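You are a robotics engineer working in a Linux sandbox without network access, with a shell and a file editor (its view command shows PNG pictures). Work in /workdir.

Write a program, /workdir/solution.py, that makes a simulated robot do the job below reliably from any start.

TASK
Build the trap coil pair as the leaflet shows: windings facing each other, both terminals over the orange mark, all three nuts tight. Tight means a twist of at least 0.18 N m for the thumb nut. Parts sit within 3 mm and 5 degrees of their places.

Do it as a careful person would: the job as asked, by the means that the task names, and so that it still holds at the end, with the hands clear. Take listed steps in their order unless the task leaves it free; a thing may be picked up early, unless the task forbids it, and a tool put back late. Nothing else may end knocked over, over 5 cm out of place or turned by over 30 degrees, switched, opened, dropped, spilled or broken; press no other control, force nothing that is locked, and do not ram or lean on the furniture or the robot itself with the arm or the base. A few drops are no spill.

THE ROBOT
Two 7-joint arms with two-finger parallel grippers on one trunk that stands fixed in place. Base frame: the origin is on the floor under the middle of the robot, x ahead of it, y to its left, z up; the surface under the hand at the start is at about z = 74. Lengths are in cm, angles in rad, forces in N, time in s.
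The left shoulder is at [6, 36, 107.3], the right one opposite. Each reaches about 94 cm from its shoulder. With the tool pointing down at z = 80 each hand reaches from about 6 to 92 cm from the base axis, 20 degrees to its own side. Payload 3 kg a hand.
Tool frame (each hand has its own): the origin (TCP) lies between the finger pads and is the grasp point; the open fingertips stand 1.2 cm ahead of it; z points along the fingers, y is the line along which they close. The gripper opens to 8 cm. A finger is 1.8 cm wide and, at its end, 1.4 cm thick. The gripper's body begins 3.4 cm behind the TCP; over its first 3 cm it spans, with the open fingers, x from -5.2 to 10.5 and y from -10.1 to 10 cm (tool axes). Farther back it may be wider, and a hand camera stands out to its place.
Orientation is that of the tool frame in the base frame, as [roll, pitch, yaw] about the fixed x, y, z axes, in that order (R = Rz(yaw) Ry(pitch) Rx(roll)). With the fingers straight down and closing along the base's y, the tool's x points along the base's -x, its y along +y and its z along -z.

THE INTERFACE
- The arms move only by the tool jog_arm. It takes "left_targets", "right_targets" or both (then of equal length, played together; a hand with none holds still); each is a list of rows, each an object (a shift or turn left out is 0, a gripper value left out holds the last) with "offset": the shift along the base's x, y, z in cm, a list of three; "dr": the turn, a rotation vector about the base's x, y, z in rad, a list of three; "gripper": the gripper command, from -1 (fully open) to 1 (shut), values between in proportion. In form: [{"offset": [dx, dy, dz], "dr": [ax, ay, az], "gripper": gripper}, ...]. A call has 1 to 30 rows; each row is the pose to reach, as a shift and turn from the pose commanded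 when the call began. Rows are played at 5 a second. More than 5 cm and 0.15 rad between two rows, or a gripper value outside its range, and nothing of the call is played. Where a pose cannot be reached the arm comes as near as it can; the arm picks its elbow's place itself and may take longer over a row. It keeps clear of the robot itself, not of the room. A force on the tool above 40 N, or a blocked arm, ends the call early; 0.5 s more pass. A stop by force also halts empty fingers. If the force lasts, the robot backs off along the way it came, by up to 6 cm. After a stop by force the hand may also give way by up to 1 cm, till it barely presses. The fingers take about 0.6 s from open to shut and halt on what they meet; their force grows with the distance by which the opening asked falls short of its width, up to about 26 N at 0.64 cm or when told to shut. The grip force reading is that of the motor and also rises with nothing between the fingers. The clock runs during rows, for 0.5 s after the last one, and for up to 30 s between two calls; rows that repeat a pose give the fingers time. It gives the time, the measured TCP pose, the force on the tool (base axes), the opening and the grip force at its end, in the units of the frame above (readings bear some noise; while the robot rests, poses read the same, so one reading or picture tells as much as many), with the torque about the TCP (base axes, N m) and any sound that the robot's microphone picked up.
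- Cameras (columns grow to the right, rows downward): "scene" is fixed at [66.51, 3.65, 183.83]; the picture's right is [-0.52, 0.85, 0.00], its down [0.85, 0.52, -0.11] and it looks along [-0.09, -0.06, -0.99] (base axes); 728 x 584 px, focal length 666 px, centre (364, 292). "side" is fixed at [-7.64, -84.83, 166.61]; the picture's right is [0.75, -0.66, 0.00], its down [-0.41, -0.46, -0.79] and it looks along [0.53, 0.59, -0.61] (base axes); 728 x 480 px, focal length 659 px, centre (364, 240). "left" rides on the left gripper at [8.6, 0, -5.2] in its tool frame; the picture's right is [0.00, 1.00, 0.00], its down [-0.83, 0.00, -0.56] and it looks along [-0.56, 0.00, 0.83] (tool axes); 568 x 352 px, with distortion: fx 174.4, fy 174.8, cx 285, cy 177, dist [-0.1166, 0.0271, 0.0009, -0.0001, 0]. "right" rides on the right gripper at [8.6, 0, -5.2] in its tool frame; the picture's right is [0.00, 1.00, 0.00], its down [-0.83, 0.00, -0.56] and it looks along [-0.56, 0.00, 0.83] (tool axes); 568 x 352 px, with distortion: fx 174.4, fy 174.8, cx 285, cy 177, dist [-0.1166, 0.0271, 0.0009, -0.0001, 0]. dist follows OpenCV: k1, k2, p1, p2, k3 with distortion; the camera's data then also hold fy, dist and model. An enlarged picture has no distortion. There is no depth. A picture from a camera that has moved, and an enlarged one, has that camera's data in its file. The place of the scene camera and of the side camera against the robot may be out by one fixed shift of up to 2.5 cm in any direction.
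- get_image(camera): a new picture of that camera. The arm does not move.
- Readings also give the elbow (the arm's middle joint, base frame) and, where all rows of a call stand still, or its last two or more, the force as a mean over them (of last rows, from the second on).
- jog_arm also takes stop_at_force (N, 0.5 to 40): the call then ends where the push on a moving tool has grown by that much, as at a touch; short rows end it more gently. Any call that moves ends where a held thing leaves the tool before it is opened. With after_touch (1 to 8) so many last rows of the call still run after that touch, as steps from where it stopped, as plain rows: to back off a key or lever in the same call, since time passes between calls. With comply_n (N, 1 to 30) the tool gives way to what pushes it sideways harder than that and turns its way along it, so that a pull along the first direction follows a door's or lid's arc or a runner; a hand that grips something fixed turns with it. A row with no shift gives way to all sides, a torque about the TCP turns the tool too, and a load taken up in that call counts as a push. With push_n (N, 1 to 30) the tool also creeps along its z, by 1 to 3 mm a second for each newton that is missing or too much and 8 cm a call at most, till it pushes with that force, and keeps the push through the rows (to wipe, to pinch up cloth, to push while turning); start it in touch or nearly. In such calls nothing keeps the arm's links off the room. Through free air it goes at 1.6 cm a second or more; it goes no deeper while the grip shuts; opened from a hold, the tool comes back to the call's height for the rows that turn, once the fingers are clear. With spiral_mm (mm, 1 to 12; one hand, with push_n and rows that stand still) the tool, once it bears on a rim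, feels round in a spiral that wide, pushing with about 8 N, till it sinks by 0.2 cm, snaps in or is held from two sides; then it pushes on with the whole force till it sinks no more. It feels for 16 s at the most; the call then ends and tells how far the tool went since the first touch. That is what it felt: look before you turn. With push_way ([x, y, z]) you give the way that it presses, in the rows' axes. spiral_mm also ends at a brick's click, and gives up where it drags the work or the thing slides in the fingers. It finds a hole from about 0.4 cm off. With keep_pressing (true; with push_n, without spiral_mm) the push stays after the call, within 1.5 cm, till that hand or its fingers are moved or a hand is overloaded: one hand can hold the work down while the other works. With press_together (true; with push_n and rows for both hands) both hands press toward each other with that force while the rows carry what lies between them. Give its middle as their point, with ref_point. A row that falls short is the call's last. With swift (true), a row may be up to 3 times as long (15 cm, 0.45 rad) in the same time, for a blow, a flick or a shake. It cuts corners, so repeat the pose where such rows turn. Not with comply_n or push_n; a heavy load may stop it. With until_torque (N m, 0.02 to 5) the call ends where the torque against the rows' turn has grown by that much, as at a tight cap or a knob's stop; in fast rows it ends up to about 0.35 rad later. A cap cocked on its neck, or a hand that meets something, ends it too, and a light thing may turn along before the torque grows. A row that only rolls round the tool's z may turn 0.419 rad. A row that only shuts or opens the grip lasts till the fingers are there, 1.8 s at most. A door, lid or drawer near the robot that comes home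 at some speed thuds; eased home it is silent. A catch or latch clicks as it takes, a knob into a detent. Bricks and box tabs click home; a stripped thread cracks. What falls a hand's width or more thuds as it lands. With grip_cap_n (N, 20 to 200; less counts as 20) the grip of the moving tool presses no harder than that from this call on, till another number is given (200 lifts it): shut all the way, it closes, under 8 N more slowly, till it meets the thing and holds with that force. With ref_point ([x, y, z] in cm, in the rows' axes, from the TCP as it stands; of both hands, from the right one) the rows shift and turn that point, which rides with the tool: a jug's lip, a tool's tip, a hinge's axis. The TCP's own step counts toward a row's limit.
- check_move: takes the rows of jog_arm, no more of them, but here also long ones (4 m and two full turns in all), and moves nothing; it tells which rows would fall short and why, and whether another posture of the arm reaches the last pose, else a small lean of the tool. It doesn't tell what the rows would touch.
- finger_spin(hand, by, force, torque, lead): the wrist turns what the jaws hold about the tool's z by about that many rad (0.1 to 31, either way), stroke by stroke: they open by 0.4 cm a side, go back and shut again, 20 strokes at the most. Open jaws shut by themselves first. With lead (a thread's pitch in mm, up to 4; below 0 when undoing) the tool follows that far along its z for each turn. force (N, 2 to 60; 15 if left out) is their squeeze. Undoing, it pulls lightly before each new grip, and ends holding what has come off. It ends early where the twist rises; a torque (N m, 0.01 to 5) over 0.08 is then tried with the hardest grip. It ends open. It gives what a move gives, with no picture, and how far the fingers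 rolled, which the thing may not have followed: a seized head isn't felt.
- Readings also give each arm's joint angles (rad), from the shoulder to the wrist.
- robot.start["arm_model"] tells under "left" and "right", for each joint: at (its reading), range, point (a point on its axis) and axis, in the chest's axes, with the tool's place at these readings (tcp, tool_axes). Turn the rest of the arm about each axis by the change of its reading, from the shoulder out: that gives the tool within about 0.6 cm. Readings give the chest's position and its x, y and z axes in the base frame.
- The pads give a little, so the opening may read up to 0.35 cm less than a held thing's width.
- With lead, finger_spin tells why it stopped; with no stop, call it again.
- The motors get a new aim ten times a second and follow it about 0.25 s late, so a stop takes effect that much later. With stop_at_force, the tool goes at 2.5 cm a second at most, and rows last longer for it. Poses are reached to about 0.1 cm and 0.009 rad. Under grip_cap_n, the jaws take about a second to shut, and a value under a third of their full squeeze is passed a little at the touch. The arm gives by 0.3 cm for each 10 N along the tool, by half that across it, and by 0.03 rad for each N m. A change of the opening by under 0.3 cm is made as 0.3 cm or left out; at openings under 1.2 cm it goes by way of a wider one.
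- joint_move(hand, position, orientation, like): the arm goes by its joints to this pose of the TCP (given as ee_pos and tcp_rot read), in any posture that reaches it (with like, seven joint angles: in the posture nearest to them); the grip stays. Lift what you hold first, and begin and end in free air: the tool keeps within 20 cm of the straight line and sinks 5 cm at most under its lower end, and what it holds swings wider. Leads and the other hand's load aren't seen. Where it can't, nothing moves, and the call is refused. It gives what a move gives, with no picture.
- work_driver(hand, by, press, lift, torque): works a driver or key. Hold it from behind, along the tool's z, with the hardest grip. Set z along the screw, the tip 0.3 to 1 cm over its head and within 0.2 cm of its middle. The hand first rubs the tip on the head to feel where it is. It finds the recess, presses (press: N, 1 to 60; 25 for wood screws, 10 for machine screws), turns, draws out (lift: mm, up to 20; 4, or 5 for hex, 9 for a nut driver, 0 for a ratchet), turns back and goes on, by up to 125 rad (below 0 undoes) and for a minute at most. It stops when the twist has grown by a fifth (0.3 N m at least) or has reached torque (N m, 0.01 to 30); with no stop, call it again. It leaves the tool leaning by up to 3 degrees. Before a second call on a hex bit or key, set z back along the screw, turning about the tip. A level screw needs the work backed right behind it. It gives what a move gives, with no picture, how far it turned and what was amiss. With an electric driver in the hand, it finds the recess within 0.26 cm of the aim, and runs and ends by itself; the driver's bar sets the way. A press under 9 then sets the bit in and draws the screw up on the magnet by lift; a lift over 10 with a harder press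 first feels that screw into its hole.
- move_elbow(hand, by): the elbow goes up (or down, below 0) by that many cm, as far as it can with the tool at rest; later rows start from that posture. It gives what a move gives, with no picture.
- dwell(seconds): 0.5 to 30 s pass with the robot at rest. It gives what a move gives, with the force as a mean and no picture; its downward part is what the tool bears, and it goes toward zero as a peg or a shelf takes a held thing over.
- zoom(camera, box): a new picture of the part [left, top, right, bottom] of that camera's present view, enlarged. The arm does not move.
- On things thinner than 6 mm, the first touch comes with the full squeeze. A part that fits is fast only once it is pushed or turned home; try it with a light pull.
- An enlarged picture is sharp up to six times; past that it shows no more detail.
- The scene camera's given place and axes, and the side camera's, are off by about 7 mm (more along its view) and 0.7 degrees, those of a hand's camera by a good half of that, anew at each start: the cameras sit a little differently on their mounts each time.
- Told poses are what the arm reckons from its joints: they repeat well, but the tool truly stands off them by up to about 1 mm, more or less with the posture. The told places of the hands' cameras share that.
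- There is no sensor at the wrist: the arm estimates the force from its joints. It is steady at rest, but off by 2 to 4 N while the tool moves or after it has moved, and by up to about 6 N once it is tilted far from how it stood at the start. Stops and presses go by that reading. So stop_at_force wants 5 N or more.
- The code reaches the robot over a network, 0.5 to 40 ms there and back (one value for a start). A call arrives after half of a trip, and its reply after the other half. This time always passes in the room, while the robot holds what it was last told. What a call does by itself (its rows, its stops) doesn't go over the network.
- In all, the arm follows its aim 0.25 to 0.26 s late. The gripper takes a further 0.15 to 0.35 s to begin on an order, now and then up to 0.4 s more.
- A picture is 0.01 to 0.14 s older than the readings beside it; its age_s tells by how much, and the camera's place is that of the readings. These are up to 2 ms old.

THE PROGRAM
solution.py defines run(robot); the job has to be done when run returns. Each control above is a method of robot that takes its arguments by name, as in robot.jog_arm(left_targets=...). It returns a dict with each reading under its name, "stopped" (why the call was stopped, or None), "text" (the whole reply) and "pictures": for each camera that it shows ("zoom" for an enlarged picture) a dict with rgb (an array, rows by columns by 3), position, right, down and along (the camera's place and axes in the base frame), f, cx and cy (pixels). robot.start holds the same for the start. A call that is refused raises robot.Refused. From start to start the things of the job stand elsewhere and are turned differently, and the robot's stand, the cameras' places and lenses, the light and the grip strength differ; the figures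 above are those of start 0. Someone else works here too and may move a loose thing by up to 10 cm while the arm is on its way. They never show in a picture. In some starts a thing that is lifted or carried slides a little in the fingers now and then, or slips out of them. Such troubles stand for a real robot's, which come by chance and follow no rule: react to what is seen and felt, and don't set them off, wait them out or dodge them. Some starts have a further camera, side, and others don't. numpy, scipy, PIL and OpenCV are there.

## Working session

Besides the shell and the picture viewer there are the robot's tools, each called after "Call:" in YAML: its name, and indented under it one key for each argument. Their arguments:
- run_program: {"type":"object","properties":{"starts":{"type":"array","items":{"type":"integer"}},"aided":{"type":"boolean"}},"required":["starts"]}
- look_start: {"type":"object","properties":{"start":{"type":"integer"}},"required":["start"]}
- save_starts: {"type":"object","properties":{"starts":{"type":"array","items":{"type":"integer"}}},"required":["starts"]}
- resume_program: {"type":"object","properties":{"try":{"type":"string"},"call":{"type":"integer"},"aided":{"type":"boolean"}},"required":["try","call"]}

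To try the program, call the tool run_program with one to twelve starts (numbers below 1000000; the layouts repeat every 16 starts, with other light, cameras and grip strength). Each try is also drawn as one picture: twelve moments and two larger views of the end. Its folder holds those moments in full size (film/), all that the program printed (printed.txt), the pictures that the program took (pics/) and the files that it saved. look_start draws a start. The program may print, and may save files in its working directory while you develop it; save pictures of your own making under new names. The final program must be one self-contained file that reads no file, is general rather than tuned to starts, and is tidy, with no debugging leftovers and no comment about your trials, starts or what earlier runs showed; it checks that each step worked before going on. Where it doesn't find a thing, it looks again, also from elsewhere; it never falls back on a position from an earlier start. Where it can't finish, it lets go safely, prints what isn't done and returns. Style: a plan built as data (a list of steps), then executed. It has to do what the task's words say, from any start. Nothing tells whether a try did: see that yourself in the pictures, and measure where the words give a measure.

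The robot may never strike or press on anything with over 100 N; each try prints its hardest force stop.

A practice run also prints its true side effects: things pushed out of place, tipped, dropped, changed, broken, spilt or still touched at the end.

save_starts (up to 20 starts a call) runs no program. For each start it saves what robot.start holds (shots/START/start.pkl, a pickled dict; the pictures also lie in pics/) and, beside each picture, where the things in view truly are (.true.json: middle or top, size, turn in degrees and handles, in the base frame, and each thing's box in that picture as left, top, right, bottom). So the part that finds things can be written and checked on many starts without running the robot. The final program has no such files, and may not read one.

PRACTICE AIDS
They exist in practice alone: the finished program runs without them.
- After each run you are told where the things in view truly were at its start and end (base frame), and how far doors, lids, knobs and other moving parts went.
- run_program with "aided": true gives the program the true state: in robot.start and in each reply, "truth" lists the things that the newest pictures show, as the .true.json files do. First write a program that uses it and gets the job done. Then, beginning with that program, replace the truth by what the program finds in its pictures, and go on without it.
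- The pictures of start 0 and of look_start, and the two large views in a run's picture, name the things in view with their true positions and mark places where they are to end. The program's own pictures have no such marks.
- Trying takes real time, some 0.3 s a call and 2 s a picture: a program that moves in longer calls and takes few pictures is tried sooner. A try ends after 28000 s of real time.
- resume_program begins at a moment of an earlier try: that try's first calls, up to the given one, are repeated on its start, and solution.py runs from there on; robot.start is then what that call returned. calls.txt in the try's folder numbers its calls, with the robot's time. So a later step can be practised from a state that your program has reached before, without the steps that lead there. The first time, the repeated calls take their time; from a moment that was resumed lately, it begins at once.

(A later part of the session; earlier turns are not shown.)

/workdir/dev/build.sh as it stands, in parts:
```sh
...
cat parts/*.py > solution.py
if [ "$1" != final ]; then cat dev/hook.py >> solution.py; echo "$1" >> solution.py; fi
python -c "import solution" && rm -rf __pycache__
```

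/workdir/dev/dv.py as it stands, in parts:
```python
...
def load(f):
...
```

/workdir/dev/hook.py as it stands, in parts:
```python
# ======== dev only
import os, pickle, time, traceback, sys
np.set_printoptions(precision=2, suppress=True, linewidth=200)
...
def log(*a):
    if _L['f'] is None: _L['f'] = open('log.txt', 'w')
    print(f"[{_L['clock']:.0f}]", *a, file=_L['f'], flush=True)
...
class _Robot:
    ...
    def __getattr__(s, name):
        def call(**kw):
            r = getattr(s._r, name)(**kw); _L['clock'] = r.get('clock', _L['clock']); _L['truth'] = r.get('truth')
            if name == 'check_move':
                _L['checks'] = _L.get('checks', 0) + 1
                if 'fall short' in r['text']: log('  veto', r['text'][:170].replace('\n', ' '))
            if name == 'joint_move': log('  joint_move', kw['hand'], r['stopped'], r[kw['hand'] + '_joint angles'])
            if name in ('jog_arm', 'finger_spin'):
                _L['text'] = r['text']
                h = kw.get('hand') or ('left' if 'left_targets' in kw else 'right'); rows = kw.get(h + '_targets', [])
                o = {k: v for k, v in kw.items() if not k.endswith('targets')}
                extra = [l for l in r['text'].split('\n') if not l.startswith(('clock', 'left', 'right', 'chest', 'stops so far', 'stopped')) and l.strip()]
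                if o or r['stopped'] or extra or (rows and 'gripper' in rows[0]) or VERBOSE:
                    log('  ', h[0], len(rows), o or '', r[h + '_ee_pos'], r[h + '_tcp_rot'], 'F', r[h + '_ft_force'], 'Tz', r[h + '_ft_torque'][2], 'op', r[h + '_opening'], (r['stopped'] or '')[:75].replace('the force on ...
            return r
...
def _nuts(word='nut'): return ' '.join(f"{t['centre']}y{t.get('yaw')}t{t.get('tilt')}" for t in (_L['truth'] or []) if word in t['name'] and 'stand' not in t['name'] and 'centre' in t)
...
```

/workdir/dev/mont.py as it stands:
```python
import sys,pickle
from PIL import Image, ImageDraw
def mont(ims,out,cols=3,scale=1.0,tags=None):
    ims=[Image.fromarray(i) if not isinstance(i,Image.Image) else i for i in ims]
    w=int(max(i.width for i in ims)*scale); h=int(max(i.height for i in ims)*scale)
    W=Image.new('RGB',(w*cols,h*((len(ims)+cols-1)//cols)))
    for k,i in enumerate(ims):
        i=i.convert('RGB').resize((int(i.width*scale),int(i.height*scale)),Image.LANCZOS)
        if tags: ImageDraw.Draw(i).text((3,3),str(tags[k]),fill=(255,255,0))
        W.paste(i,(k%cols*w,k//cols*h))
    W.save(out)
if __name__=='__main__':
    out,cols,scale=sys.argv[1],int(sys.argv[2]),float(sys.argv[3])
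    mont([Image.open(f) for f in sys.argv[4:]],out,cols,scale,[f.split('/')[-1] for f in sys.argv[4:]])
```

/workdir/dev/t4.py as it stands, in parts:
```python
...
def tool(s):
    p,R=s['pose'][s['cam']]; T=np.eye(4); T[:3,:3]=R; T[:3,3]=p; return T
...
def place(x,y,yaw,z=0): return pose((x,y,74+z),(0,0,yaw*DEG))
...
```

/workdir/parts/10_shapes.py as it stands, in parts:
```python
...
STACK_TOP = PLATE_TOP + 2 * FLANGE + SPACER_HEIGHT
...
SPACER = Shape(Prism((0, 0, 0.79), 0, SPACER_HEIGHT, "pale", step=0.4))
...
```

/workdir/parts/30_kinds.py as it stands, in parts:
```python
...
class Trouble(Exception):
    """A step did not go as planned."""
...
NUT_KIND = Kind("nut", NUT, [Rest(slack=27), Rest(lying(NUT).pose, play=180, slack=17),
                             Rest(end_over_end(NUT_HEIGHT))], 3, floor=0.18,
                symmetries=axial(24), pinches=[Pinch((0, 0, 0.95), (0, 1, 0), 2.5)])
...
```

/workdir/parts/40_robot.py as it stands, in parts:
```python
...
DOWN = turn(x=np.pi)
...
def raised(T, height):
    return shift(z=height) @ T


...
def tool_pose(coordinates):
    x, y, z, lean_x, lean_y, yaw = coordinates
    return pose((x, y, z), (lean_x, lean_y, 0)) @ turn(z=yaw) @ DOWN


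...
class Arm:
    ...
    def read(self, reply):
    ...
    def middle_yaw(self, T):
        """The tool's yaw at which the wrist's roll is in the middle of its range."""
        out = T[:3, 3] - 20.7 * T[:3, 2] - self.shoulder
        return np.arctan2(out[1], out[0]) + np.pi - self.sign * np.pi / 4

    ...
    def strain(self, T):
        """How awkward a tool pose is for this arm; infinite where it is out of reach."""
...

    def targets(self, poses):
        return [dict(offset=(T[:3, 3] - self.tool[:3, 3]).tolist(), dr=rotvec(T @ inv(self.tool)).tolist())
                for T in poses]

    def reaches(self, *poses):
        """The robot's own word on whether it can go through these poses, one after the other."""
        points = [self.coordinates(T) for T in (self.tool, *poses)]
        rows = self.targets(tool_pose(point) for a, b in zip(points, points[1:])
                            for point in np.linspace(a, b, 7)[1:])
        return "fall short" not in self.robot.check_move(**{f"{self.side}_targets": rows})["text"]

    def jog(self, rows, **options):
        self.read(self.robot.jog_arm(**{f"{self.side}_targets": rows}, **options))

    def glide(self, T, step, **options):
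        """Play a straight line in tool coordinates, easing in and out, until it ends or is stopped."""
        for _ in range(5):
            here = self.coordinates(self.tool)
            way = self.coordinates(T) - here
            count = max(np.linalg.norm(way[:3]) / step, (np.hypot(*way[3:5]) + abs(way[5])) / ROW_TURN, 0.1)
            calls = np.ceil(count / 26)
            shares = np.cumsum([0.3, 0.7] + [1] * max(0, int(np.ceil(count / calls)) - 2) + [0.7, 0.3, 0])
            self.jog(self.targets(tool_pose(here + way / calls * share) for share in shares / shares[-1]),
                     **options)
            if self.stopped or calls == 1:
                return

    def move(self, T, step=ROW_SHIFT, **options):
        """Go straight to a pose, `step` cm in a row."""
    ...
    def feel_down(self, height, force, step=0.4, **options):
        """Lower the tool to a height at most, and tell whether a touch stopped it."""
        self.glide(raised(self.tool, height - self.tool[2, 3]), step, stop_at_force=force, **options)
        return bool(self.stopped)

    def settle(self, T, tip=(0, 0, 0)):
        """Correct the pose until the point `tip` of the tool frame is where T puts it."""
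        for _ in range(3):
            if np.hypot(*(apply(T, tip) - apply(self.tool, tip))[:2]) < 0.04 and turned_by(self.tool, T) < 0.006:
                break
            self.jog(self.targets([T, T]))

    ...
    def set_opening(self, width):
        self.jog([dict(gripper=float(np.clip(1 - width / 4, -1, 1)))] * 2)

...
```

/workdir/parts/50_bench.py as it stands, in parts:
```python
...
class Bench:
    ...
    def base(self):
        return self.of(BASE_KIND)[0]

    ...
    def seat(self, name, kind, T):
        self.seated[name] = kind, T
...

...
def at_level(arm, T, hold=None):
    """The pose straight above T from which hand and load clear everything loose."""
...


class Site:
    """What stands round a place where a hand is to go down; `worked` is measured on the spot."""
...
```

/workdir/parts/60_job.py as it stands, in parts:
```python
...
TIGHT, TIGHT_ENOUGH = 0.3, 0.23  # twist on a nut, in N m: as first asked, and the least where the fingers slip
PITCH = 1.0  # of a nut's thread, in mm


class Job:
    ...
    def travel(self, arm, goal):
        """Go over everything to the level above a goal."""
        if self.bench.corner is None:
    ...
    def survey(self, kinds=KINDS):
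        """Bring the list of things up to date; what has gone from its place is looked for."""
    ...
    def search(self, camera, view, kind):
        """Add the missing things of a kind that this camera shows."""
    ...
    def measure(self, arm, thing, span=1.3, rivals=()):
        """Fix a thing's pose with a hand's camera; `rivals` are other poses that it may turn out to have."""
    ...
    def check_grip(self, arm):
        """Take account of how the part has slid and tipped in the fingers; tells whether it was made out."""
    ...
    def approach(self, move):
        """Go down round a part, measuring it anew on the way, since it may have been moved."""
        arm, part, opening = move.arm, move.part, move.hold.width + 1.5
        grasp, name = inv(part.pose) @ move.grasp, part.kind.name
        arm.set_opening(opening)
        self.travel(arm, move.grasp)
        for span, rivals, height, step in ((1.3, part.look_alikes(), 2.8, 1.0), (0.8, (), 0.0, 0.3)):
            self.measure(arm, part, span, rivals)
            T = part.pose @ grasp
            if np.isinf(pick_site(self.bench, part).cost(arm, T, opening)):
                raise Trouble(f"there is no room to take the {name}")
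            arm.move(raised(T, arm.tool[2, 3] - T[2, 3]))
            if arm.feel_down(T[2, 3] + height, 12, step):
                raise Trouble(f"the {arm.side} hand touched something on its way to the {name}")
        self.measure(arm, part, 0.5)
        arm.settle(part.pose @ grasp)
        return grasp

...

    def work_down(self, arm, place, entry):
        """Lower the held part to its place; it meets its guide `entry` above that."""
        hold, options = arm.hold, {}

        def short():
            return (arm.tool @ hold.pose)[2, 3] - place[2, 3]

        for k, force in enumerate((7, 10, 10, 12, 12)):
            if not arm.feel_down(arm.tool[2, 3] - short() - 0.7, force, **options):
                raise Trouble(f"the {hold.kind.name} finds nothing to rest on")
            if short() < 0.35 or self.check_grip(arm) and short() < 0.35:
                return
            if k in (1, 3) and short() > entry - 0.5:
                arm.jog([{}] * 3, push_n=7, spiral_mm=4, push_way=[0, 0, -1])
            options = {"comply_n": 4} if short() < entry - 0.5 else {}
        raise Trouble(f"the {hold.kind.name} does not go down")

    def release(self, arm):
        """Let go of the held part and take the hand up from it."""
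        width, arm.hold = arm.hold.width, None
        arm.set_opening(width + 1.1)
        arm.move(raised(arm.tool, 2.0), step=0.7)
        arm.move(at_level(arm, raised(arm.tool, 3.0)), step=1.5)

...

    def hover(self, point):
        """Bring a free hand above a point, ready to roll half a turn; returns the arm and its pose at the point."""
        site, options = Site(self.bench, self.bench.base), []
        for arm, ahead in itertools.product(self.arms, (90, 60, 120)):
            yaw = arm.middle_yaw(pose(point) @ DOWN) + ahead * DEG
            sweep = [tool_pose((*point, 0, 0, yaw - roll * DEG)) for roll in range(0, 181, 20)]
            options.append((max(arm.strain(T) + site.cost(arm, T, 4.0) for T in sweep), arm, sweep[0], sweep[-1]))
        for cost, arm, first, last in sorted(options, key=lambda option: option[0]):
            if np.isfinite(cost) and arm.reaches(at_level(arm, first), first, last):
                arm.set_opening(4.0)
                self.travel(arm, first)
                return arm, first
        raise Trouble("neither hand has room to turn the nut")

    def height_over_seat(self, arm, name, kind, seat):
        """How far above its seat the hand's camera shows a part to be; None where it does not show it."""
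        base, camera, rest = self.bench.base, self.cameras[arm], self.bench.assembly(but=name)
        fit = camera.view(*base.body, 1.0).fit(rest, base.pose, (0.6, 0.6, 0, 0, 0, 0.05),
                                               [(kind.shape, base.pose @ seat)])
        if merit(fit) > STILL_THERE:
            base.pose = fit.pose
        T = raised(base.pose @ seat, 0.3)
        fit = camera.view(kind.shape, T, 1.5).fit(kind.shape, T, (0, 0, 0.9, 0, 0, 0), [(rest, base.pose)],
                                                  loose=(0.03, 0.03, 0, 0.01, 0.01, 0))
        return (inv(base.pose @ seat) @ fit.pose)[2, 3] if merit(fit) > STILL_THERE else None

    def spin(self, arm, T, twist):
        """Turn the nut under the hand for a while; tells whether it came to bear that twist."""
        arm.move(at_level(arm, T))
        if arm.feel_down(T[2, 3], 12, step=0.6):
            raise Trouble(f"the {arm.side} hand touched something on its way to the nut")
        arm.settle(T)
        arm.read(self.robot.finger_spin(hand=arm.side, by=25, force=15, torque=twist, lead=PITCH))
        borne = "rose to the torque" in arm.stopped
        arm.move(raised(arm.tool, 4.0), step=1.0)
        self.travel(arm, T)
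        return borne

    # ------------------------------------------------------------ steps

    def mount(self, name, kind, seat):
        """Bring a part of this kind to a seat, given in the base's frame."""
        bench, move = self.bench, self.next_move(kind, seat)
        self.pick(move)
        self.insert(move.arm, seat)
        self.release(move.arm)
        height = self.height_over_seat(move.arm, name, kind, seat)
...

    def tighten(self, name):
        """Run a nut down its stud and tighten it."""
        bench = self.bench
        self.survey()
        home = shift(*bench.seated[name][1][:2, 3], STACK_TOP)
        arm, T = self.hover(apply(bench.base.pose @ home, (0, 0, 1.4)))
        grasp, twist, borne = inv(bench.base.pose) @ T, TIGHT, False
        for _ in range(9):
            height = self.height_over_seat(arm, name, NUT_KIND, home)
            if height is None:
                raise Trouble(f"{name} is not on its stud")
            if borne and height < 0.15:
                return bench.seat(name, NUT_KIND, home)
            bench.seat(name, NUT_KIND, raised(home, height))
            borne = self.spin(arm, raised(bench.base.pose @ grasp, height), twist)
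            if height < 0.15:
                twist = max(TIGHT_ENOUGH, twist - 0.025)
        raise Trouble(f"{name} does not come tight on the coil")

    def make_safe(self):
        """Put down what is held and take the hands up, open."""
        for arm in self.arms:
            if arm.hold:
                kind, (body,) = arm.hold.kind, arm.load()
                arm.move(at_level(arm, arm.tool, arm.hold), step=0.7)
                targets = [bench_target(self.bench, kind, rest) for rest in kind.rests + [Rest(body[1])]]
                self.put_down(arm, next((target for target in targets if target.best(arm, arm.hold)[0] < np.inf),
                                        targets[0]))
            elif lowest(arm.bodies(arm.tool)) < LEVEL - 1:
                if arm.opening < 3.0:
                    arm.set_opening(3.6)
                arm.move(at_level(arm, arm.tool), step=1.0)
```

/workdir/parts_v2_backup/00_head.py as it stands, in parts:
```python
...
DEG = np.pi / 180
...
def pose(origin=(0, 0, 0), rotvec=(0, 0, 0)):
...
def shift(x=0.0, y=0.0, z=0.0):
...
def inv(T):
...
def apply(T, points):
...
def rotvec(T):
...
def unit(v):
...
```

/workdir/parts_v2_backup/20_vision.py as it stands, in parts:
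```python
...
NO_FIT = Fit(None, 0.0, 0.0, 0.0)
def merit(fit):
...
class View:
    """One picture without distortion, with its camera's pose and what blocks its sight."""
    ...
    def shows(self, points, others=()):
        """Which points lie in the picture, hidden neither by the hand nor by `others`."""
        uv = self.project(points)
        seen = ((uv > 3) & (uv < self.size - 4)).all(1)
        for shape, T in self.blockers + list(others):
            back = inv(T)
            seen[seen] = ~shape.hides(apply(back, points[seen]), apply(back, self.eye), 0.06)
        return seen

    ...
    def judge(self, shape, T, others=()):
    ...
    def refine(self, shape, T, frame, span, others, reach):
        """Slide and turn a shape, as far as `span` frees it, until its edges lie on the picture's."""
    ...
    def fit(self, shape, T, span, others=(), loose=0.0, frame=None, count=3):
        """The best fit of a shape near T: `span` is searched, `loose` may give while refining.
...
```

View /workdir/tmp/m.png

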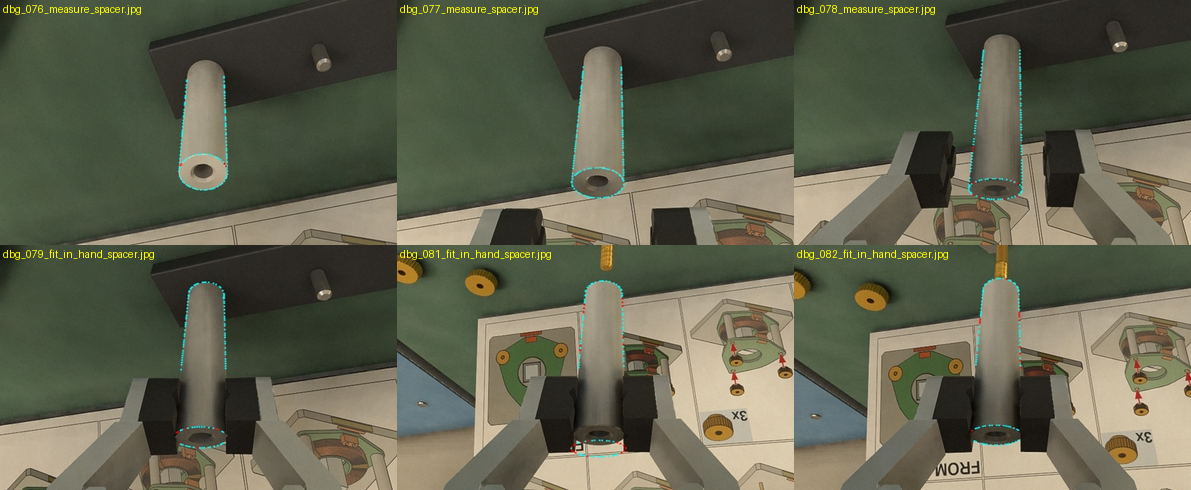

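```bash
cd /workdir && cat > dev/ins.py <<'EOF'
import sys,re,glob
# summary of insertions: per part the held-true error at first check and the pushes needed
for d in sys.argv[1:]:
  for f in sorted(glob.glob(f'/workdir/runs/{d}/log.txt')):
    out=[]; cur=None
    for l in open(f):
        if '] insert' in l: cur=dict(n=0,err='',k='?',sp=0); out.append(cur)
        elif cur is not None:
            m=re.search(r'grip change (.*?) (True|False) \[(.*?)\] \[(.*?)\] held \[(.*?)\](?: true .*?\[(.*?)\] y(\S+) t(\S+))?',l)
            if m and cur['k']=='?':
                cur['k']=m[1][:2]
                if m[6] and 'coil' not in m[1]:
                    h=list(map(float,m[5].split())); t=list(map(float,m[6].split(',')))
                    cur['err']='(%.2f,%.2f,%.2f,t%s)'%(h[0]-t[0],h[1]-t[1],h[2]-t[2],m[8])
            if 'stop_at_force' in l: cur['n']+=1
            if 'spiral' in l: cur['sp']+=1
            if '] release' in l or 'TROUBLE' in l: cur['end']='!' if 'TROUBLE' in l else ''; cur=None
    print(f.split('/')[-2],' '.join(f"{c['k']}{c['n']-1}{'S'*c['sp']}{c.get('end','')}{c['err']}" for c in out))
EOF
python dev/ins.py '016*'
cat > dev/t17.py <<'EOF'
from dv import *
old=View.shows
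def new(self, points, others=()):
    return old(self, points+0.2*unit(self.eye-points), others)
res=[]
for f in sorted(glob.glob('/workdir/runs/016*/dbg_*measure_spacer.pkl')):
    v,d=load(f)
    if d['fit'][0] is None: continue
    t=min([t for t in d['truth'] if t['name']=='coil spacer' and 'centre' in t],key=lambda t:np.linalg.norm(t['centre'][:2]-d['T'][:2,3]))
    r=[]
    for fn in (old,new):
        View.shows=fn; fit=v.fit(SPACER,d['T'],d['span'],d['oth']); e=(fit.pose[:2,3]-t['centre'][:2])@d['tool'][:2,:2]; r+=[*e,merit(fit)]
    res.append([d['span'][0]]+r)
res=np.array(res)
for s in (1.3,.8,.5):
    a=res[res[:,0]==s][:,1:]; print(s,len(a),'mean',a.mean(0),'sd',a.std(0),'max',np.abs(a).max(0))
EOF
cd dev && python t17.py
```

```text
016_start0 lo2 ce2(-0.09,0.04,0.03,t1) sp1(0.00,-0.02,-0.03,t1) sp1(-0.08,0.02,0.10,t0) sp1(-0.03,-0.06,-0.02,t1) up1 nu2(0.04,0.47,0.02,t0) nu3S(-0.03,0.16,-0.02,t0) nu2(-0.02,0.12,-0.03,t1)
016_start1 lo1 ce1(0.07,-0.01,0.00,t1) sp5(-0.05,0.12,-0.03,t0) sp1(0.02,0.04,-0.05,t1) sp1(-0.09,0.04,-0.07,t0) up1 nu1(-0.07,0.12,0.00,t1) nu1(0.09,0.27,0.00,t0)
016_start11 ?-1! lo1 ce1(0.00,-0.01,-0.11,t0) sp1(0.02,0.03,-0.06,t0) sp1(-0.07,0.09,-0.05,t0) sp1(0.08,0.02,-0.02,t1) up2 nu2(0.03,-0.11,0.01,t1) nu3S(0.03,-0.23,0.00,t0) nu1(0.06,-0.16,-0.02,t0)
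016_start12 lo1 ce1(0.01,0.07,0.05,t0) sp1(-0.11,0.05,0.04,t1) sp1(-0.07,0.14,-0.06,t1) sp1(0.00,0.09,-0.03,t0) up1 nu1(0.29,0.20,0.04,t0) nu1(-0.08,0.04,-0.04,t1) nu3S(0.13,0.27,-0.02,t2)
016_start13 lo1 ce1(0.04,-0.01,0.08,t0) sp2(-0.04,-0.05,0.08,t0) sp1(-0.02,-0.08,0.03,t0) sp2(-0.08,-0.17,0.07,t0) ?-1! up2 nu2(0.02,0.23,-0.06,t1) nu1(-0.01,0.23,-0.02,t0) nu2(0.15,0.19,-0.05,t0)
016_start2 lo2 ce3S(0.12,-0.17,-0.01,t1) sp2(0.05,0.05,-0.02,t0) sp2(0.07,0.16,0.05,t0) sp1(-0.01,-0.16,0.06,t1) up1 nu3S(-0.05,-0.20,-0.05,t1) nu1(0.07,-0.28,-0.01,t0) nu1(0.09,0.08,0.02,t0)
016_start5 lo1 ce2(0.08,-0.02,-0.05,t1) sp1(0.03,0.08,0.01,t0) sp1(-0.11,-0.06,0.04,t0) sp5!(-0.18,0.00,-0.09,t1) sp1(0.18,-0.05,-0.07,t0) up3S nu1(0.22,0.13,-0.04,t0) nu2(0.13,0.24,0.00,t2) nu1(0.17,0.02,-0.03,t0)
016_start7 lo1 ce3S(0.23,-0.16,-0.12,t0) sp1(0.02,0.04,-0.03,t0) sp1(0.02,0.04,-0.02,t1) sp2(0.01,-0.02,-0.01,t1) up1 nu3S(0.12,-0.06,-0.10,t1) nu3S(0.15,-0.11,-0.05,t1) nu3(0.05,-0.10,-0.02,t0)
1.3 25 mean [ 0.035 -0.027  0.924  0.024 -0.025  0.936] sd [0.046 0.049 0.049 0.045 0.049 0.04 ] max [0.109 0.157 0.988 0.092 0.147 0.983]
0.8 25 mean [ 0.033 -0.016  0.923  0.026 -0.018  0.927] sd [0.054 0.054 0.042 0.047 0.054 0.037] max [0.138 0.138 0.975 0.105 0.136 0.979]
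0.5 25 mean [ 0.014 -0.014  0.876  0.018 -0.014  0.895] sd [0.063 0.057 0.069 0.046 0.055 0.048] max [0.196 0.155 0.963 0.118 0.153 0.963]
```

```bash
cd /workdir && awk '/put on nut 1/{p=1} /tighten nut 1/{p=0} p' runs/016_start0/log.txt | grep -vE "measure_nut.*(90\.|180\.)|veto|best_move" | cut -c1-230 | head -70
```

```text
[355] == put on nut 1
[359] pick right nut [ 81.06 -30.02  74.  ] [0. 0. 0.] tool [ 81.   -30.12  75.64   0.36  -0.21   4.19]
[362]    r 2  [40.0, -52.06, 103.97] [-3.138, 0.002, -3.138] F [-0.5, 0.3, -0.6] Tz 0.3 op 3.91  
[366]  fit 081_measure_nut [ 81.24 -29.99  74.  ] [0. 0. 0.] d[0.18 0.03 0.  ] r[0. 0. 0.] e0.86 c1.00 s1.00 m0.86 0.0s
[372]    r 13 {'stop_at_force': 12} [81.18, -30.13, 78.47] [3.14, 0.419, -2.096] F [-0.7, 1.4, 1.8] Tz 0.1 op 3.91  
[372]  fit 084_measure_nut [ 81.24 -29.99  74.  ] [0. 0. 0.] d[-0. -0.  0.] r[0. 0. 0.] e0.90 c1.00 s1.00 m0.90 0.1s
[377]    r 13 {'stop_at_force': 12} [81.19, -30.19, 75.67] [3.14, 0.419, -2.096] F [-0.3, -0.5, 1.9] Tz 0.1 op 3.91  
[377]  fit 085_measure_nut [ 81.33 -29.78  74.  ] [0. 0. 0.] d[0.1 0.2 0. ] r[0. 0. 0.] e0.83 c0.93 s1.00 m0.80 0.1s
[380]    r 2  [81.28, -29.87, 75.64] [3.14, 0.419, -2.097] F [0.3, 0.8, -0.2] Tz 0.04 op 2.53  
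[380]  fit 086_fit_in_hand_nut [ 81.13 -29.87  74.02] [-0.1 -0.  60. ] d[-0.19 -0.19  0.  ] r[-0.  -0.1 -0. ] e0.91 c0.88 s0.96 m0.84 0.0s
[382] insert 
[390]  fit 087_measure_assembly [55.93 -2.65 74.  ] [   0.    0. -101.] d[-0.   0.1  0. ] r[0. 0. 0.] e0.71 c0.81 s0.99 m0.63 0.8s
[390]  fit 088_fit_in_hand_nut [61.94 -4.07 86.02] [-0.5 -0.5 78.9] d[ 0.02  0.01 -0.  ] r[ 0.4 -0.3 -0. ] e0.90 c0.50 s0.95 m0.63 0.0s
[390]   grip change nut True [ 0. -0.  0.] [-0.  0. -0.] held [62.04 -3.83 86.72] true thumb nut [62.0, -4.3, 86.7] y-43.0 t0
[394]    r 5 {'stop_at_force': 10} [62.03, -4.09, 86.54] [3.134, 0.419, -1.768] F [-0.6, -0.2, 0.3] Tz 0.15 op 2.53  
[398]    r 9 {'stop_at_force': 7} [61.98, -3.91, 85.87] [-3.138, 0.419, -1.765] F [0.1, 0.6, 0.6] Tz 0.33 op 2.53 stopped in row 5 (right hand): the force on the tool changed by as much as  
[398]  fit 089_fit_in_hand_nut [61.91 -4.12 84.09] [-0.3  7.5 78.9] d[-0.03 -0.19 -0.17] r[-7.3  1.4 -0. ] e0.73 c0.74 s0.95 m0.62 0.0s
[398]   grip change nut True [ 0. -0.  0.] [-0. -0.  0.] held [62.05 -3.68 84.95] true thumb nut [62.0, -4.1, 84.9] y-43.0 t1
[400]    r 8 {'stop_at_force': 10} [62.11, -3.88, 84.89] [-3.137, 0.421, -1.765] F [1.1, 2.8, 0.7] Tz 0.09 op 2.53 stopped in row 7 (right hand): the force on the tool changed by as much as  
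[400] release 
[401]    r 2  [61.97, -3.95, 84.92] [3.14, 0.414, -1.766] F [0.3, 1.1, -0.3] Tz 0.13 op 3.61  
[405]  fit 090_height_over_seat_assembly [55.94 -2.68 74.  ] [   0.     0.  -101.2] d[ 0.01 -0.03  0.  ] r[ 0.   0.  -0.2] e0.73 c0.86 s0.96 m0.67 0.7s
[405]  fit 091_height_over_seat_nut [62.03 -3.88 83.3 ] [   0.1   -0.  -101.2] d[ 0.01  0.   -0.3 ] r[-0.1 -0.1  0. ] e0.87 c0.99 s0.75 m0.86 0.0s
[405]   height nut -0.0 [65.1, -29.2, 74.7]y28.0t0 [62.1, -4.0, 84.0]y-44.0t0 [68.9, -10.4, 74.7]y52.0t0
[405] == put on nut 2
[410] pick right nut [ 64.95 -28.98  74.  ] [0. 0. 0.] tool [ 64.95 -28.98  75.38   0.     0.     4.45]
[412]    r 2  [39.99, -52.11, 103.91] [3.138, 0.005, -3.138] F [-0.4, 0.3, 0.4] Tz 0.01 op 4.03  
[415]  fit 092_measure_nut [ 65.08 -28.97  74.  ] [0. 0. 0.] d[0.13 0.02 0.  ] r[0. 0. 0.] e0.90 c1.00 s1.00 m0.90 0.0s
[422]    r 13 {'stop_at_force': 12} [65.04, -29.19, 78.24] [-3.136, -0.004, -1.831] F [-0.1, 0.0, 2.4] Tz 0.17 op 4.03  
[422]  fit 095_measure_nut [ 64.29 -28.08  74.  ] [0. 0. 0.] d[-0.78  0.88  0.  ] r[0. 0. 0.] e0.10 c0.00 s1.00 m0.04 0.1s
[422] TROUBLE Trouble('the nut is not where it was') measure < approach < pick < g < mount
[422] == making safe
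[425] == put on nut 2
[428]  fit 096_search_nut [ 68.86 -20.25  74.  ] [0. 0. 0.] d[-0.14  0.1   0.  ] r[0. 0. 0.] e0.81 c0.98 s1.00 m0.80 0.0s
[428] pick right nut [ 68.86 -20.25  74.  ] [0. 0. 0.] tool [ 68.86 -20.25  75.38   0.     0.     3.4 ]
[430]    r 2  [40.02, -52.04, 104.0] [3.138, 0.003, -3.138] F [1.3, -0.3, 0.0] Tz 0.01 op 4.03  
[434]  fit 097_measure_nut [ 68.97 -20.19  74.  ] [0. 0. 0.] d[0.11 0.07 0.  ] r[0. 0. 0.] e0.87 c1.00 s1.00 m0.87 0.1s
[440]    r 12 {'stop_at_force': 12} [68.99, -20.24, 78.21] [3.138, -0.002, -2.883] F [-0.1, -0.3, 1.5] Tz 0.01 op 4.03  
[440]  fit 100_measure_nut [ 68.97 -20.21  74.  ] [0. 0. 0.] d[ 0.01 -0.02  0.  ] r[0. 0. 0.] e0.86 c1.00 s1.00 m0.86 0.1s
[445]    r 13 {'stop_at_force': 12} [69.0, -20.28, 75.35] [3.138, -0.002, -2.875] F [-0.2, 0.2, 1.6] Tz -0.05 op 4.03  
[445]  fit 101_measure_nut [ 68.96 -20.2   74.  ] [0. 0. 0.] d[-0.01  0.01  0.  ] r[0. 0. 0.] e0.88 c1.00 s1.00 m0.88 0.1s
[448]    r 2  [68.94, -20.2, 75.45] [-3.14, -0.003, -2.881] F [-0.2, 0.5, -0.1] Tz -0.12 op 2.46  
[448]  fit 102_fit_in_hand_nut [ 68.94 -20.09  74.01] [-0.2  0.2 15. ] d[-0.02  0.07 -0.  ] r[-0.1  0.1  0. ] e0.87 c1.00 s0.94 m0.87 0.0s
[450] insert 
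[456]  fit 103_measure_assembly [55.97 -2.66 74.  ] [   0.     0.  -101.3] d[0.03 0.12 0.  ] r[ 0.  0. -0.] e0.78 c0.85 s0.98 m0.71 0.9s
[456]  fit 104_fit_in_hand_nut [53.9   3.28 85.98] [ 0.   0.2 63.8] d[ 0.01  0.01 -0.  ] r[ 0.2 -0.  -0. ] e0.94 c0.45 s0.94 m0.63 0.0s
[456]   grip change nut True [-0.01 -0.    0.  ] [-0.1 -0.2  0. ] held [53.97  3.26 86.68] true thumb nut [54.0, 3.1, 86.7] y76.0 t0
[460]    r 5 {'stop_at_force': 10} [53.93, 3.11, 86.42] [-3.136, 0.0, -2.03] F [-0.2, 0.3, 0.3] Tz 0.2 op 2.46  
[463]    r 9 {'stop_at_force': 7} [54.03, 3.15, 85.6] [-3.142, -0.009, -2.03] F [-0.8, -0.5, 1.2] Tz 0.11 op 2.46 stopped in row 5 (right hand): the force on the tool changed by as much as  
[463]  fit 105_fit_in_hand_nut [54.    3.32 84.14] [ 0.1  0.7 63.8] d[ 0.   -0.   -0.01] r[-0.3  0.2 -0. ] e0.89 c0.43 s0.94 m0.59 0.0s
[463]   grip change nut True [-0.  0. -0.] [0. 0. 0.] held [54.07  3.3  84.85] true thumb nut [54.1, 3.1, 84.8] y76.0 t0
[464]    r 7 {'stop_at_force': 10} [54.02, 3.15, 85.61] [-3.142, -0.007, -2.03] F [0.5, 0.2, 0.9] Tz 0.03 op 2.46 stopped in row 4 (right hand): the force on the tool changed by as much as  
[464]  fit 106_fit_in_hand_nut [53.98  3.33 84.14] [ 0.1  0.8 63.8] d[-0.   -0.   -0.01] r[-0.5  0.3 -0. ] e0.93 c0.40 s0.94 m0.59 0.0s
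[464]   grip change nut True [ 0. -0.  0.] [ 0. -0. -0.] held [54.06  3.3  84.85] true thumb nut [54.1, 3.1, 84.8] y76.0 t1
[467]    r 3 {'push_n': 7, 'spiral_mm': 4, 'push_way': [0, 0, -1]} [54.01, 3.08, 84.78] [3.141, -0.005, -2.03] F [-0.4, -0.5, 1.2] Tz 0.07 op 2.46 stopped in row 3 (right hand): it sank and bears again, or is held from two ['the r
[468]    r 5 {'stop_at_force': 10, 'comply_n': 4} [54.01, 3.08, 84.77] [-3.14, -0.003, -2.03] F [-0.8, 0.1, 1.4] Tz 0.07 op 2.46 stopped in row 4 (right hand): the force on the tool changed by as much as  
[468] release 
[469]    r 2  [54.01, 3.08, 84.77] [-3.14, -0.003, -2.03] F [-0.2, 0.3, 1.0] Tz 0.08 op 3.56  
[473]  fit 107_height_over_seat_assembly [55.96 -2.62 74.  ] [   0.     0.  -101.2] d[-0.01  0.04  0.  ] r[0.  0.  0.1] e0.76 c0.89 s0.97 m0.71 0.8s
[473]  fit 108_height_over_seat_nut [53.97  3.26 83.25] [  -0.1    0.  -101.2] d[ 0.   -0.   -0.35] r[ 0.   0.1 -0. ] e0.86 c0.99 s0.78 m0.85 0.0s
[473]   height nut -0.05 [54.1, 3.1, 84.0]y77.0t0 [62.1, -4.0, 84.0]y-44.0t0 [68.9, -10.4, 74.7]y52.0t0
[473] == put on nut 3
[478] pick right nut [ 68.75 -10.34  74.  ] [0. 0. 0.] tool [ 68.8  -10.33  75.52  -0.05   0.17   3.4 ]
[481]    r 2  [39.91, -52.16, 104.0] [3.14, -0.002, 3.138] F [-0.5, 0.6, -1.0] Tz 0.04 op 3.98  
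[485]  fit 109_measure_nut [ 68.83 -10.21  74.  ] [0. 0. 0.] d[0.09 0.13 0.  ] r[0. 0. 0.] e0.87 c1.00 s1.00 m0.87 0.1s
[491]    r 13 {'stop_at_force': 12} [68.89, -10.22, 78.29] [3.136, -0.173, -2.871] F [-0.4, -0.6, 1.2] Tz 0.11 op 3.98  
[491]  fit 112_measure_nut [ 68.83 -10.19  74.  ] [0. 0. 0.] d[-0.01  0.01  0.  ] r[0. 0. 0.] e0.90 c1.00 s1.00 m0.90 0.0s
[496]    r 13 {'stop_at_force': 12} [68.88, -10.22, 75.54] [-3.14, -0.177, -2.883] F [-1.0, -0.2, 1.4] Tz 0.12 op 3.98  
[496]  fit 113_measure_nut [ 68.86 -10.23  74.  ] [0. 0. 0.] d[ 0.03 -0.03  0.  ] r[0. 0. 0.] e0.87 c1.00 s1.00 m0.87 0.0s
[497]    r 2  [68.88, -10.22, 75.55] [-3.14, -0.177, -2.883] F [-0.6, -0.1, 1.6] Tz 0.11 op 2.51  
```

```bash
cd /workdir && python - <<'EOF'
def sub(path, old, new):
    s = open(path).read()
    assert s.count(old) == 1, (path, old, s.count(old))
    open(path, 'w').write(s.replace(old, new))
sub('parts/20_vision.py', """        seen = ((uv > 3) & (uv < self.size - 4)).all(1)
        for shape""", """        seen = ((uv > 3) & (uv < self.size - 4)).all(1)
        points = points + 0.2 * unit(self.eye - points)  # what a thing merely touches does not hide it
        for shape""")
EOF
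cat > dev/t18.py <<'EOF'
from dv import *
names={'cell':'science cell','spacer':'coil spacer','nut':'thumb nut'}
def fit2(self, shape, T, span, others=(), loose=0.0, frame=None, count=3, mode=0):
    frame = pose(apply(T, shape.middle)) if frame is None else frame
    span = np.array(span, float)
    starts, step = self.search(shape, T, frame, span, others, count)
    if mode>=1: starts=starts+[T]
    f=lambda S: self.judge(shape, self.refine(shape, S, frame, np.maximum(span, loose), others, 1.3 * step), others)
    best=max(map(f,starts), key=merit, default=NO_FIT)
    if mode>=2:
        w=unit((best.pose[:3,3]-self.eye)*(1,1,0))
        best=max([best]+[f(shift(*(w*s))@best.pose) for s in (-.3,-.15,.15,.3)],key=merit)
    return best
for nm in sys.argv[1:]:
  res=[]; fs=[]
  for f in sorted(glob.glob(f'/workdir/runs/016*/dbg_*measure_{nm}.pkl')):
    v,d=load(f)
    if d['fit'][0] is None or d['T'][2,2]<.9 or d['fit'][1]<.3: continue
    t=min([t for t in d['truth'] if t['name']==names[nm] and 'centre' in t],key=lambda t:np.linalg.norm(t['centre'][:2]-d['T'][:2,3]))
    r=[]
    for mode in range(3):
        fit=fit2(v,d['shape'],d['T'],d['span'],d['oth'],mode=mode); e=(fit.pose[:2,3]-t['centre'][:2])@d['tool'][:2,:2]; r+=[*e,merit(fit)]
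    res.append([d['span'][0]]+r); fs.append(f)
    if abs(r[-3])>.14 or abs(r[0])>.14: print(f[18:],np.round(res[-1],2))
  res=np.array(res)
  for s in (1.3,.8,.5):
    a=res[res[:,0]==s][:,1:]; print(nm,s,len(a),'mean',a.mean(0).round(2),'sd',a.std(0).round(2))
EOF
cd dev && python t18.py nut cell 2>&1 | grep -v Warn
```

```text
start0/dbg_085_measure_nut.pkl [ 0.5  -0.26  0.13  0.8  -0.26  0.13  0.8  -0.26  0.13  0.8 ]
start0/dbg_092_measure_nut.pkl [ 1.3  -0.22  0.08  0.9  -0.22  0.08  0.91 -0.22  0.08  0.91]
start12/dbg_083_measure_nut.pkl [ 0.8  -0.18  0.    0.91 -0.18  0.    0.91 -0.18  0.    0.91]
start12/dbg_084_measure_nut.pkl [ 0.5  -0.25  0.04  0.87 -0.25  0.04  0.87 -0.25  0.04  0.87]
start12/dbg_104_measure_nut.pkl [ 0.5  -0.19 -0.05  0.81 -0.19 -0.05  0.81 -0.19 -0.04  0.84]
start5/dbg_123_measure_nut.pkl [ 0.8  -0.15  0.06  0.91 -0.15  0.06  0.91 -0.15  0.06  0.91]
start5/dbg_124_measure_nut.pkl [ 0.5  -0.18  0.07  0.86 -0.18  0.07  0.86 -0.18  0.07  0.88]
start5/dbg_134_measure_nut.pkl [ 0.8  -0.15 -0.07  0.91 -0.15 -0.07  0.91 -0.15 -0.07  0.93]
start5/dbg_135_measure_nut.pkl [ 0.5  -0.18 -0.08  0.91 -0.18 -0.08  0.91 -0.18 -0.07  0.91]
start7/dbg_086_measure_nut.pkl [ 0.8  -0.16 -0.13  0.89 -0.16 -0.13  0.89 -0.16 -0.13  0.9 ]
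start7/dbg_087_measure_nut.pkl [ 0.5  -0.21 -0.13  0.86 -0.21 -0.13  0.86 -0.21 -0.13  0.86]
nut 1.3 24 mean [-0.03 -0.02  0.84 -0.03 -0.02  0.85 -0.03 -0.02  0.85] sd [0.08 0.11 0.07 0.08 0.11 0.07 0.08 0.11 0.07]
nut 0.8 23 mean [-0.03 -0.01  0.89 -0.03 -0.01  0.89 -0.03 -0.01  0.9 ] sd [0.08 0.1  0.02 0.08 0.1  0.02 0.08 0.1  0.02]
nut 0.5 23 mean [-0.07 -0.01  0.86 -0.07 -0.01  0.86 -0.07 -0.01  0.86] sd [0.1  0.1  0.03 0.1  0.09 0.03 0.1  0.09 0.03]
start7/dbg_040_measure_cell.pkl [ 0.8   0.16 -0.08  0.62  0.16 -0.08  0.62  0.16 -0.08  0.62]
start7/dbg_041_measure_cell.pkl [ 0.5   0.16 -0.08  0.74  0.16 -0.08  0.74  0.16 -0.08  0.74]
cell 1.3 9 mean [ 0.03 -0.03  0.82  0.03 -0.03  0.82  0.03 -0.03  0.82] sd [0.06 0.08 0.07 0.06 0.08 0.07 0.06 0.08 0.07]
cell 0.8 8 mean [ 0.02 -0.01  0.82  0.02 -0.01  0.82  0.02 -0.01  0.82] sd [0.08 0.08 0.09 0.08 0.08 0.09 0.08 0.07 0.1 ]
cell 0.5 8 mean [-0.01 -0.01  0.81 -0.01 -0.01  0.81 -0.01 -0.01  0.82] sd [0.08 0.08 0.06 0.08 0.08 0.06 0.08 0.08 0.06]
```

```bash
cd /workdir && python - <<'EOF'
def sub(path, old, new):
    s = open(path).read()
    assert s.count(old) == 1, (path, old, s.count(old))
    open(path, 'w').write(s.replace(old, new))
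def block(path, start, end, new):
    s = open(path).read(); a, b = s.index(start), s.index(end); assert a < b
    open(path, 'w').write(s[:a] + new + s[b:])
P = 'parts/40_robot.py'
block(P, "    def targets(self", "    def reaches(self", '''    def targets(self, poses):
        """Rows for these poses; their turns count on past half a circle."""
        rows, last = [], np.zeros(3)
        for T in poses:
            way = rotvec(T @ inv(self.tool))
            last = min(way, way - 2 * np.pi * unit(way), key=lambda way: np.linalg.norm(way - last))
            rows.append(dict(offset=(T[:3, 3] - self.tool[:3, 3]).tolist(), dr=last.tolist()))
        return rows

''')
sub(P, "calls = np.ceil(count / 26)", "calls = np.ceil(count / 21)")
P = 'parts/60_job.py'
sub(P, """        self.measure(arm, part, 0.5)
        arm.settle(part.pose @ grasp)
""", """        arm.settle(T)
""")
block(P, "    def work_down(self", "    def release(self", '''    def work_down(self, arm, place, entry):
        """Lower the held part to its place; it meets its guide `entry` above that."""
        hold, force, options, stuck = arm.hold, 7, {}, 0

        def short():
            return (arm.tool @ hold.pose)[2, 3] - place[2, 3]

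        while stuck < 5:
            before = short()
            if not arm.feel_down(arm.tool[2, 3] - before - 0.7, force, **options):
                raise Trouble(f"the {hold.kind.name} finds nothing to rest on")
            if short() < 0.35 or self.check_grip(arm) and short() < 0.35:
                return
            stuck = stuck + 1 if short() > before - 0.2 else 0
            if stuck in (1, 3) and short() > entry - 0.5:
                arm.jog([{}] * 3, push_n=7, spiral_mm=4, push_way=[0, 0, -1])
            force, options = (12 + 2 * stuck, {"comply_n": 4}) if short() < entry - 0.5 else (10, {})
        raise Trouble(f"the {hold.kind.name} does not go down")

''')
block(P, "    def hover(self", "    def height_over_seat(self", '''    def hover(self, point):
        """Bring a free hand above a point to turn a nut there; returns the arm, its first pose and its stroke."""
        site, options = Site(self.bench, self.bench.base), []
        for arm, stroke, middle in itertools.product(self.arms, STROKES, np.array([0, -35, 35, -90, 90]) * DEG):
            yaw = arm.middle_yaw(pose(point) @ DOWN) + middle
            sweep = [tool_pose((*point, 0, 0, yaw + roll)) for roll in np.linspace(stroke / 2, -stroke / 2, 11)]
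            cost = max(arm.strain(T) + site.cost(arm, T, 4.0) for T in sweep) + 15 / stroke
            options.append((cost, arm, sweep[0], sweep[-1], stroke))
        for cost, arm, first, last, stroke in sorted(options, key=lambda option: option[0]):
            if np.isfinite(cost) and arm.reaches(at_level(arm, first), first, last):
                arm.set_opening(4.0)
                self.travel(arm, first)
                return arm, first, stroke
        raise Trouble("neither hand has room to turn the nut")

''')
block(P, "    def spin(self", "    # ------------------------------------------------------------ steps", '''    def spin(self, arm, T, height, stroke, twist):
        """Turn a nut down by `height`, to where T grips it, and somewhat on; tells whether it bore the twist."""
        arm.move(at_level(arm, raised(T, height)))
        if arm.feel_down(T[2, 3] + height, 12, step=0.6):
            raise Trouble(f"the {arm.side} hand touched something on its way to the nut")
        drop, borne = PITCH / 10 * stroke / (2 * np.pi), False
        for left in np.arange(height, -2 * drop, -drop):
            arm.move(raised(T, max(0.0, left)))
            arm.settle(raised(T, max(0.0, left)))
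            arm.read(self.robot.finger_spin(hand=arm.side, by=stroke, force=60, torque=twist, lead=PITCH))
            borne |= "rose to the torque" in arm.stopped
        arm.move(raised(arm.tool, 4.0), step=1.0)
        self.travel(arm, T)
        return borne

''')
block(P, "    def tighten(self", "    def make_safe(self", '''    def tighten(self, name):
        """Run a nut down its stud and tighten it."""
        bench = self.bench
        self.survey()
        home = shift(*bench.seated[name][1][:2, 3], STACK_TOP)
        arm, T, stroke = self.hover(apply(bench.base.pose @ home, (0, 0, 1.4)))
        grasp, twist, borne = inv(bench.base.pose) @ T, TIGHT, False
        for _ in range(7):
            height = self.height_over_seat(arm, name, NUT_KIND, home)
            if height is None:
                raise Trouble(f"{name} is not on its stud")
            bench.seat(name, NUT_KIND, raised(home, height))
            if height < 0.15:
                if borne:
                    return bench.seat(name, NUT_KIND, home)
                twist = max(TIGHT_ENOUGH, twist - 0.03)
            borne = self.spin(arm, bench.base.pose @ grasp, max(0.0, height), stroke, twist)
        raise Trouble(f"{name} does not come tight on the coil")

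''')
sub(P, "PITCH = 1.0  # of a nut's thread, in mm\n", "PITCH = 1.0  # of a nut's thread, in mm\nSTROKES = (200 * DEG, 80 * DEG)  # of the wrist; the short one is for where room is lacking\n")
P = 'dev/hook.py'
sub(P, "import os, pickle, time, traceback, sys", "import os, pickle, time, traceback, sys, warnings\nwarnings.simplefilter('ignore')")
sub(P, "str(extra)[:300] if extra else '')", "str(extra)[:300] if extra else '', r[h + '_joint angles'] if name == 'finger_spin' else '', _nuts() if name == 'finger_spin' else '')")
EOF
dev/build.sh ""
```

```text
(no output)
```

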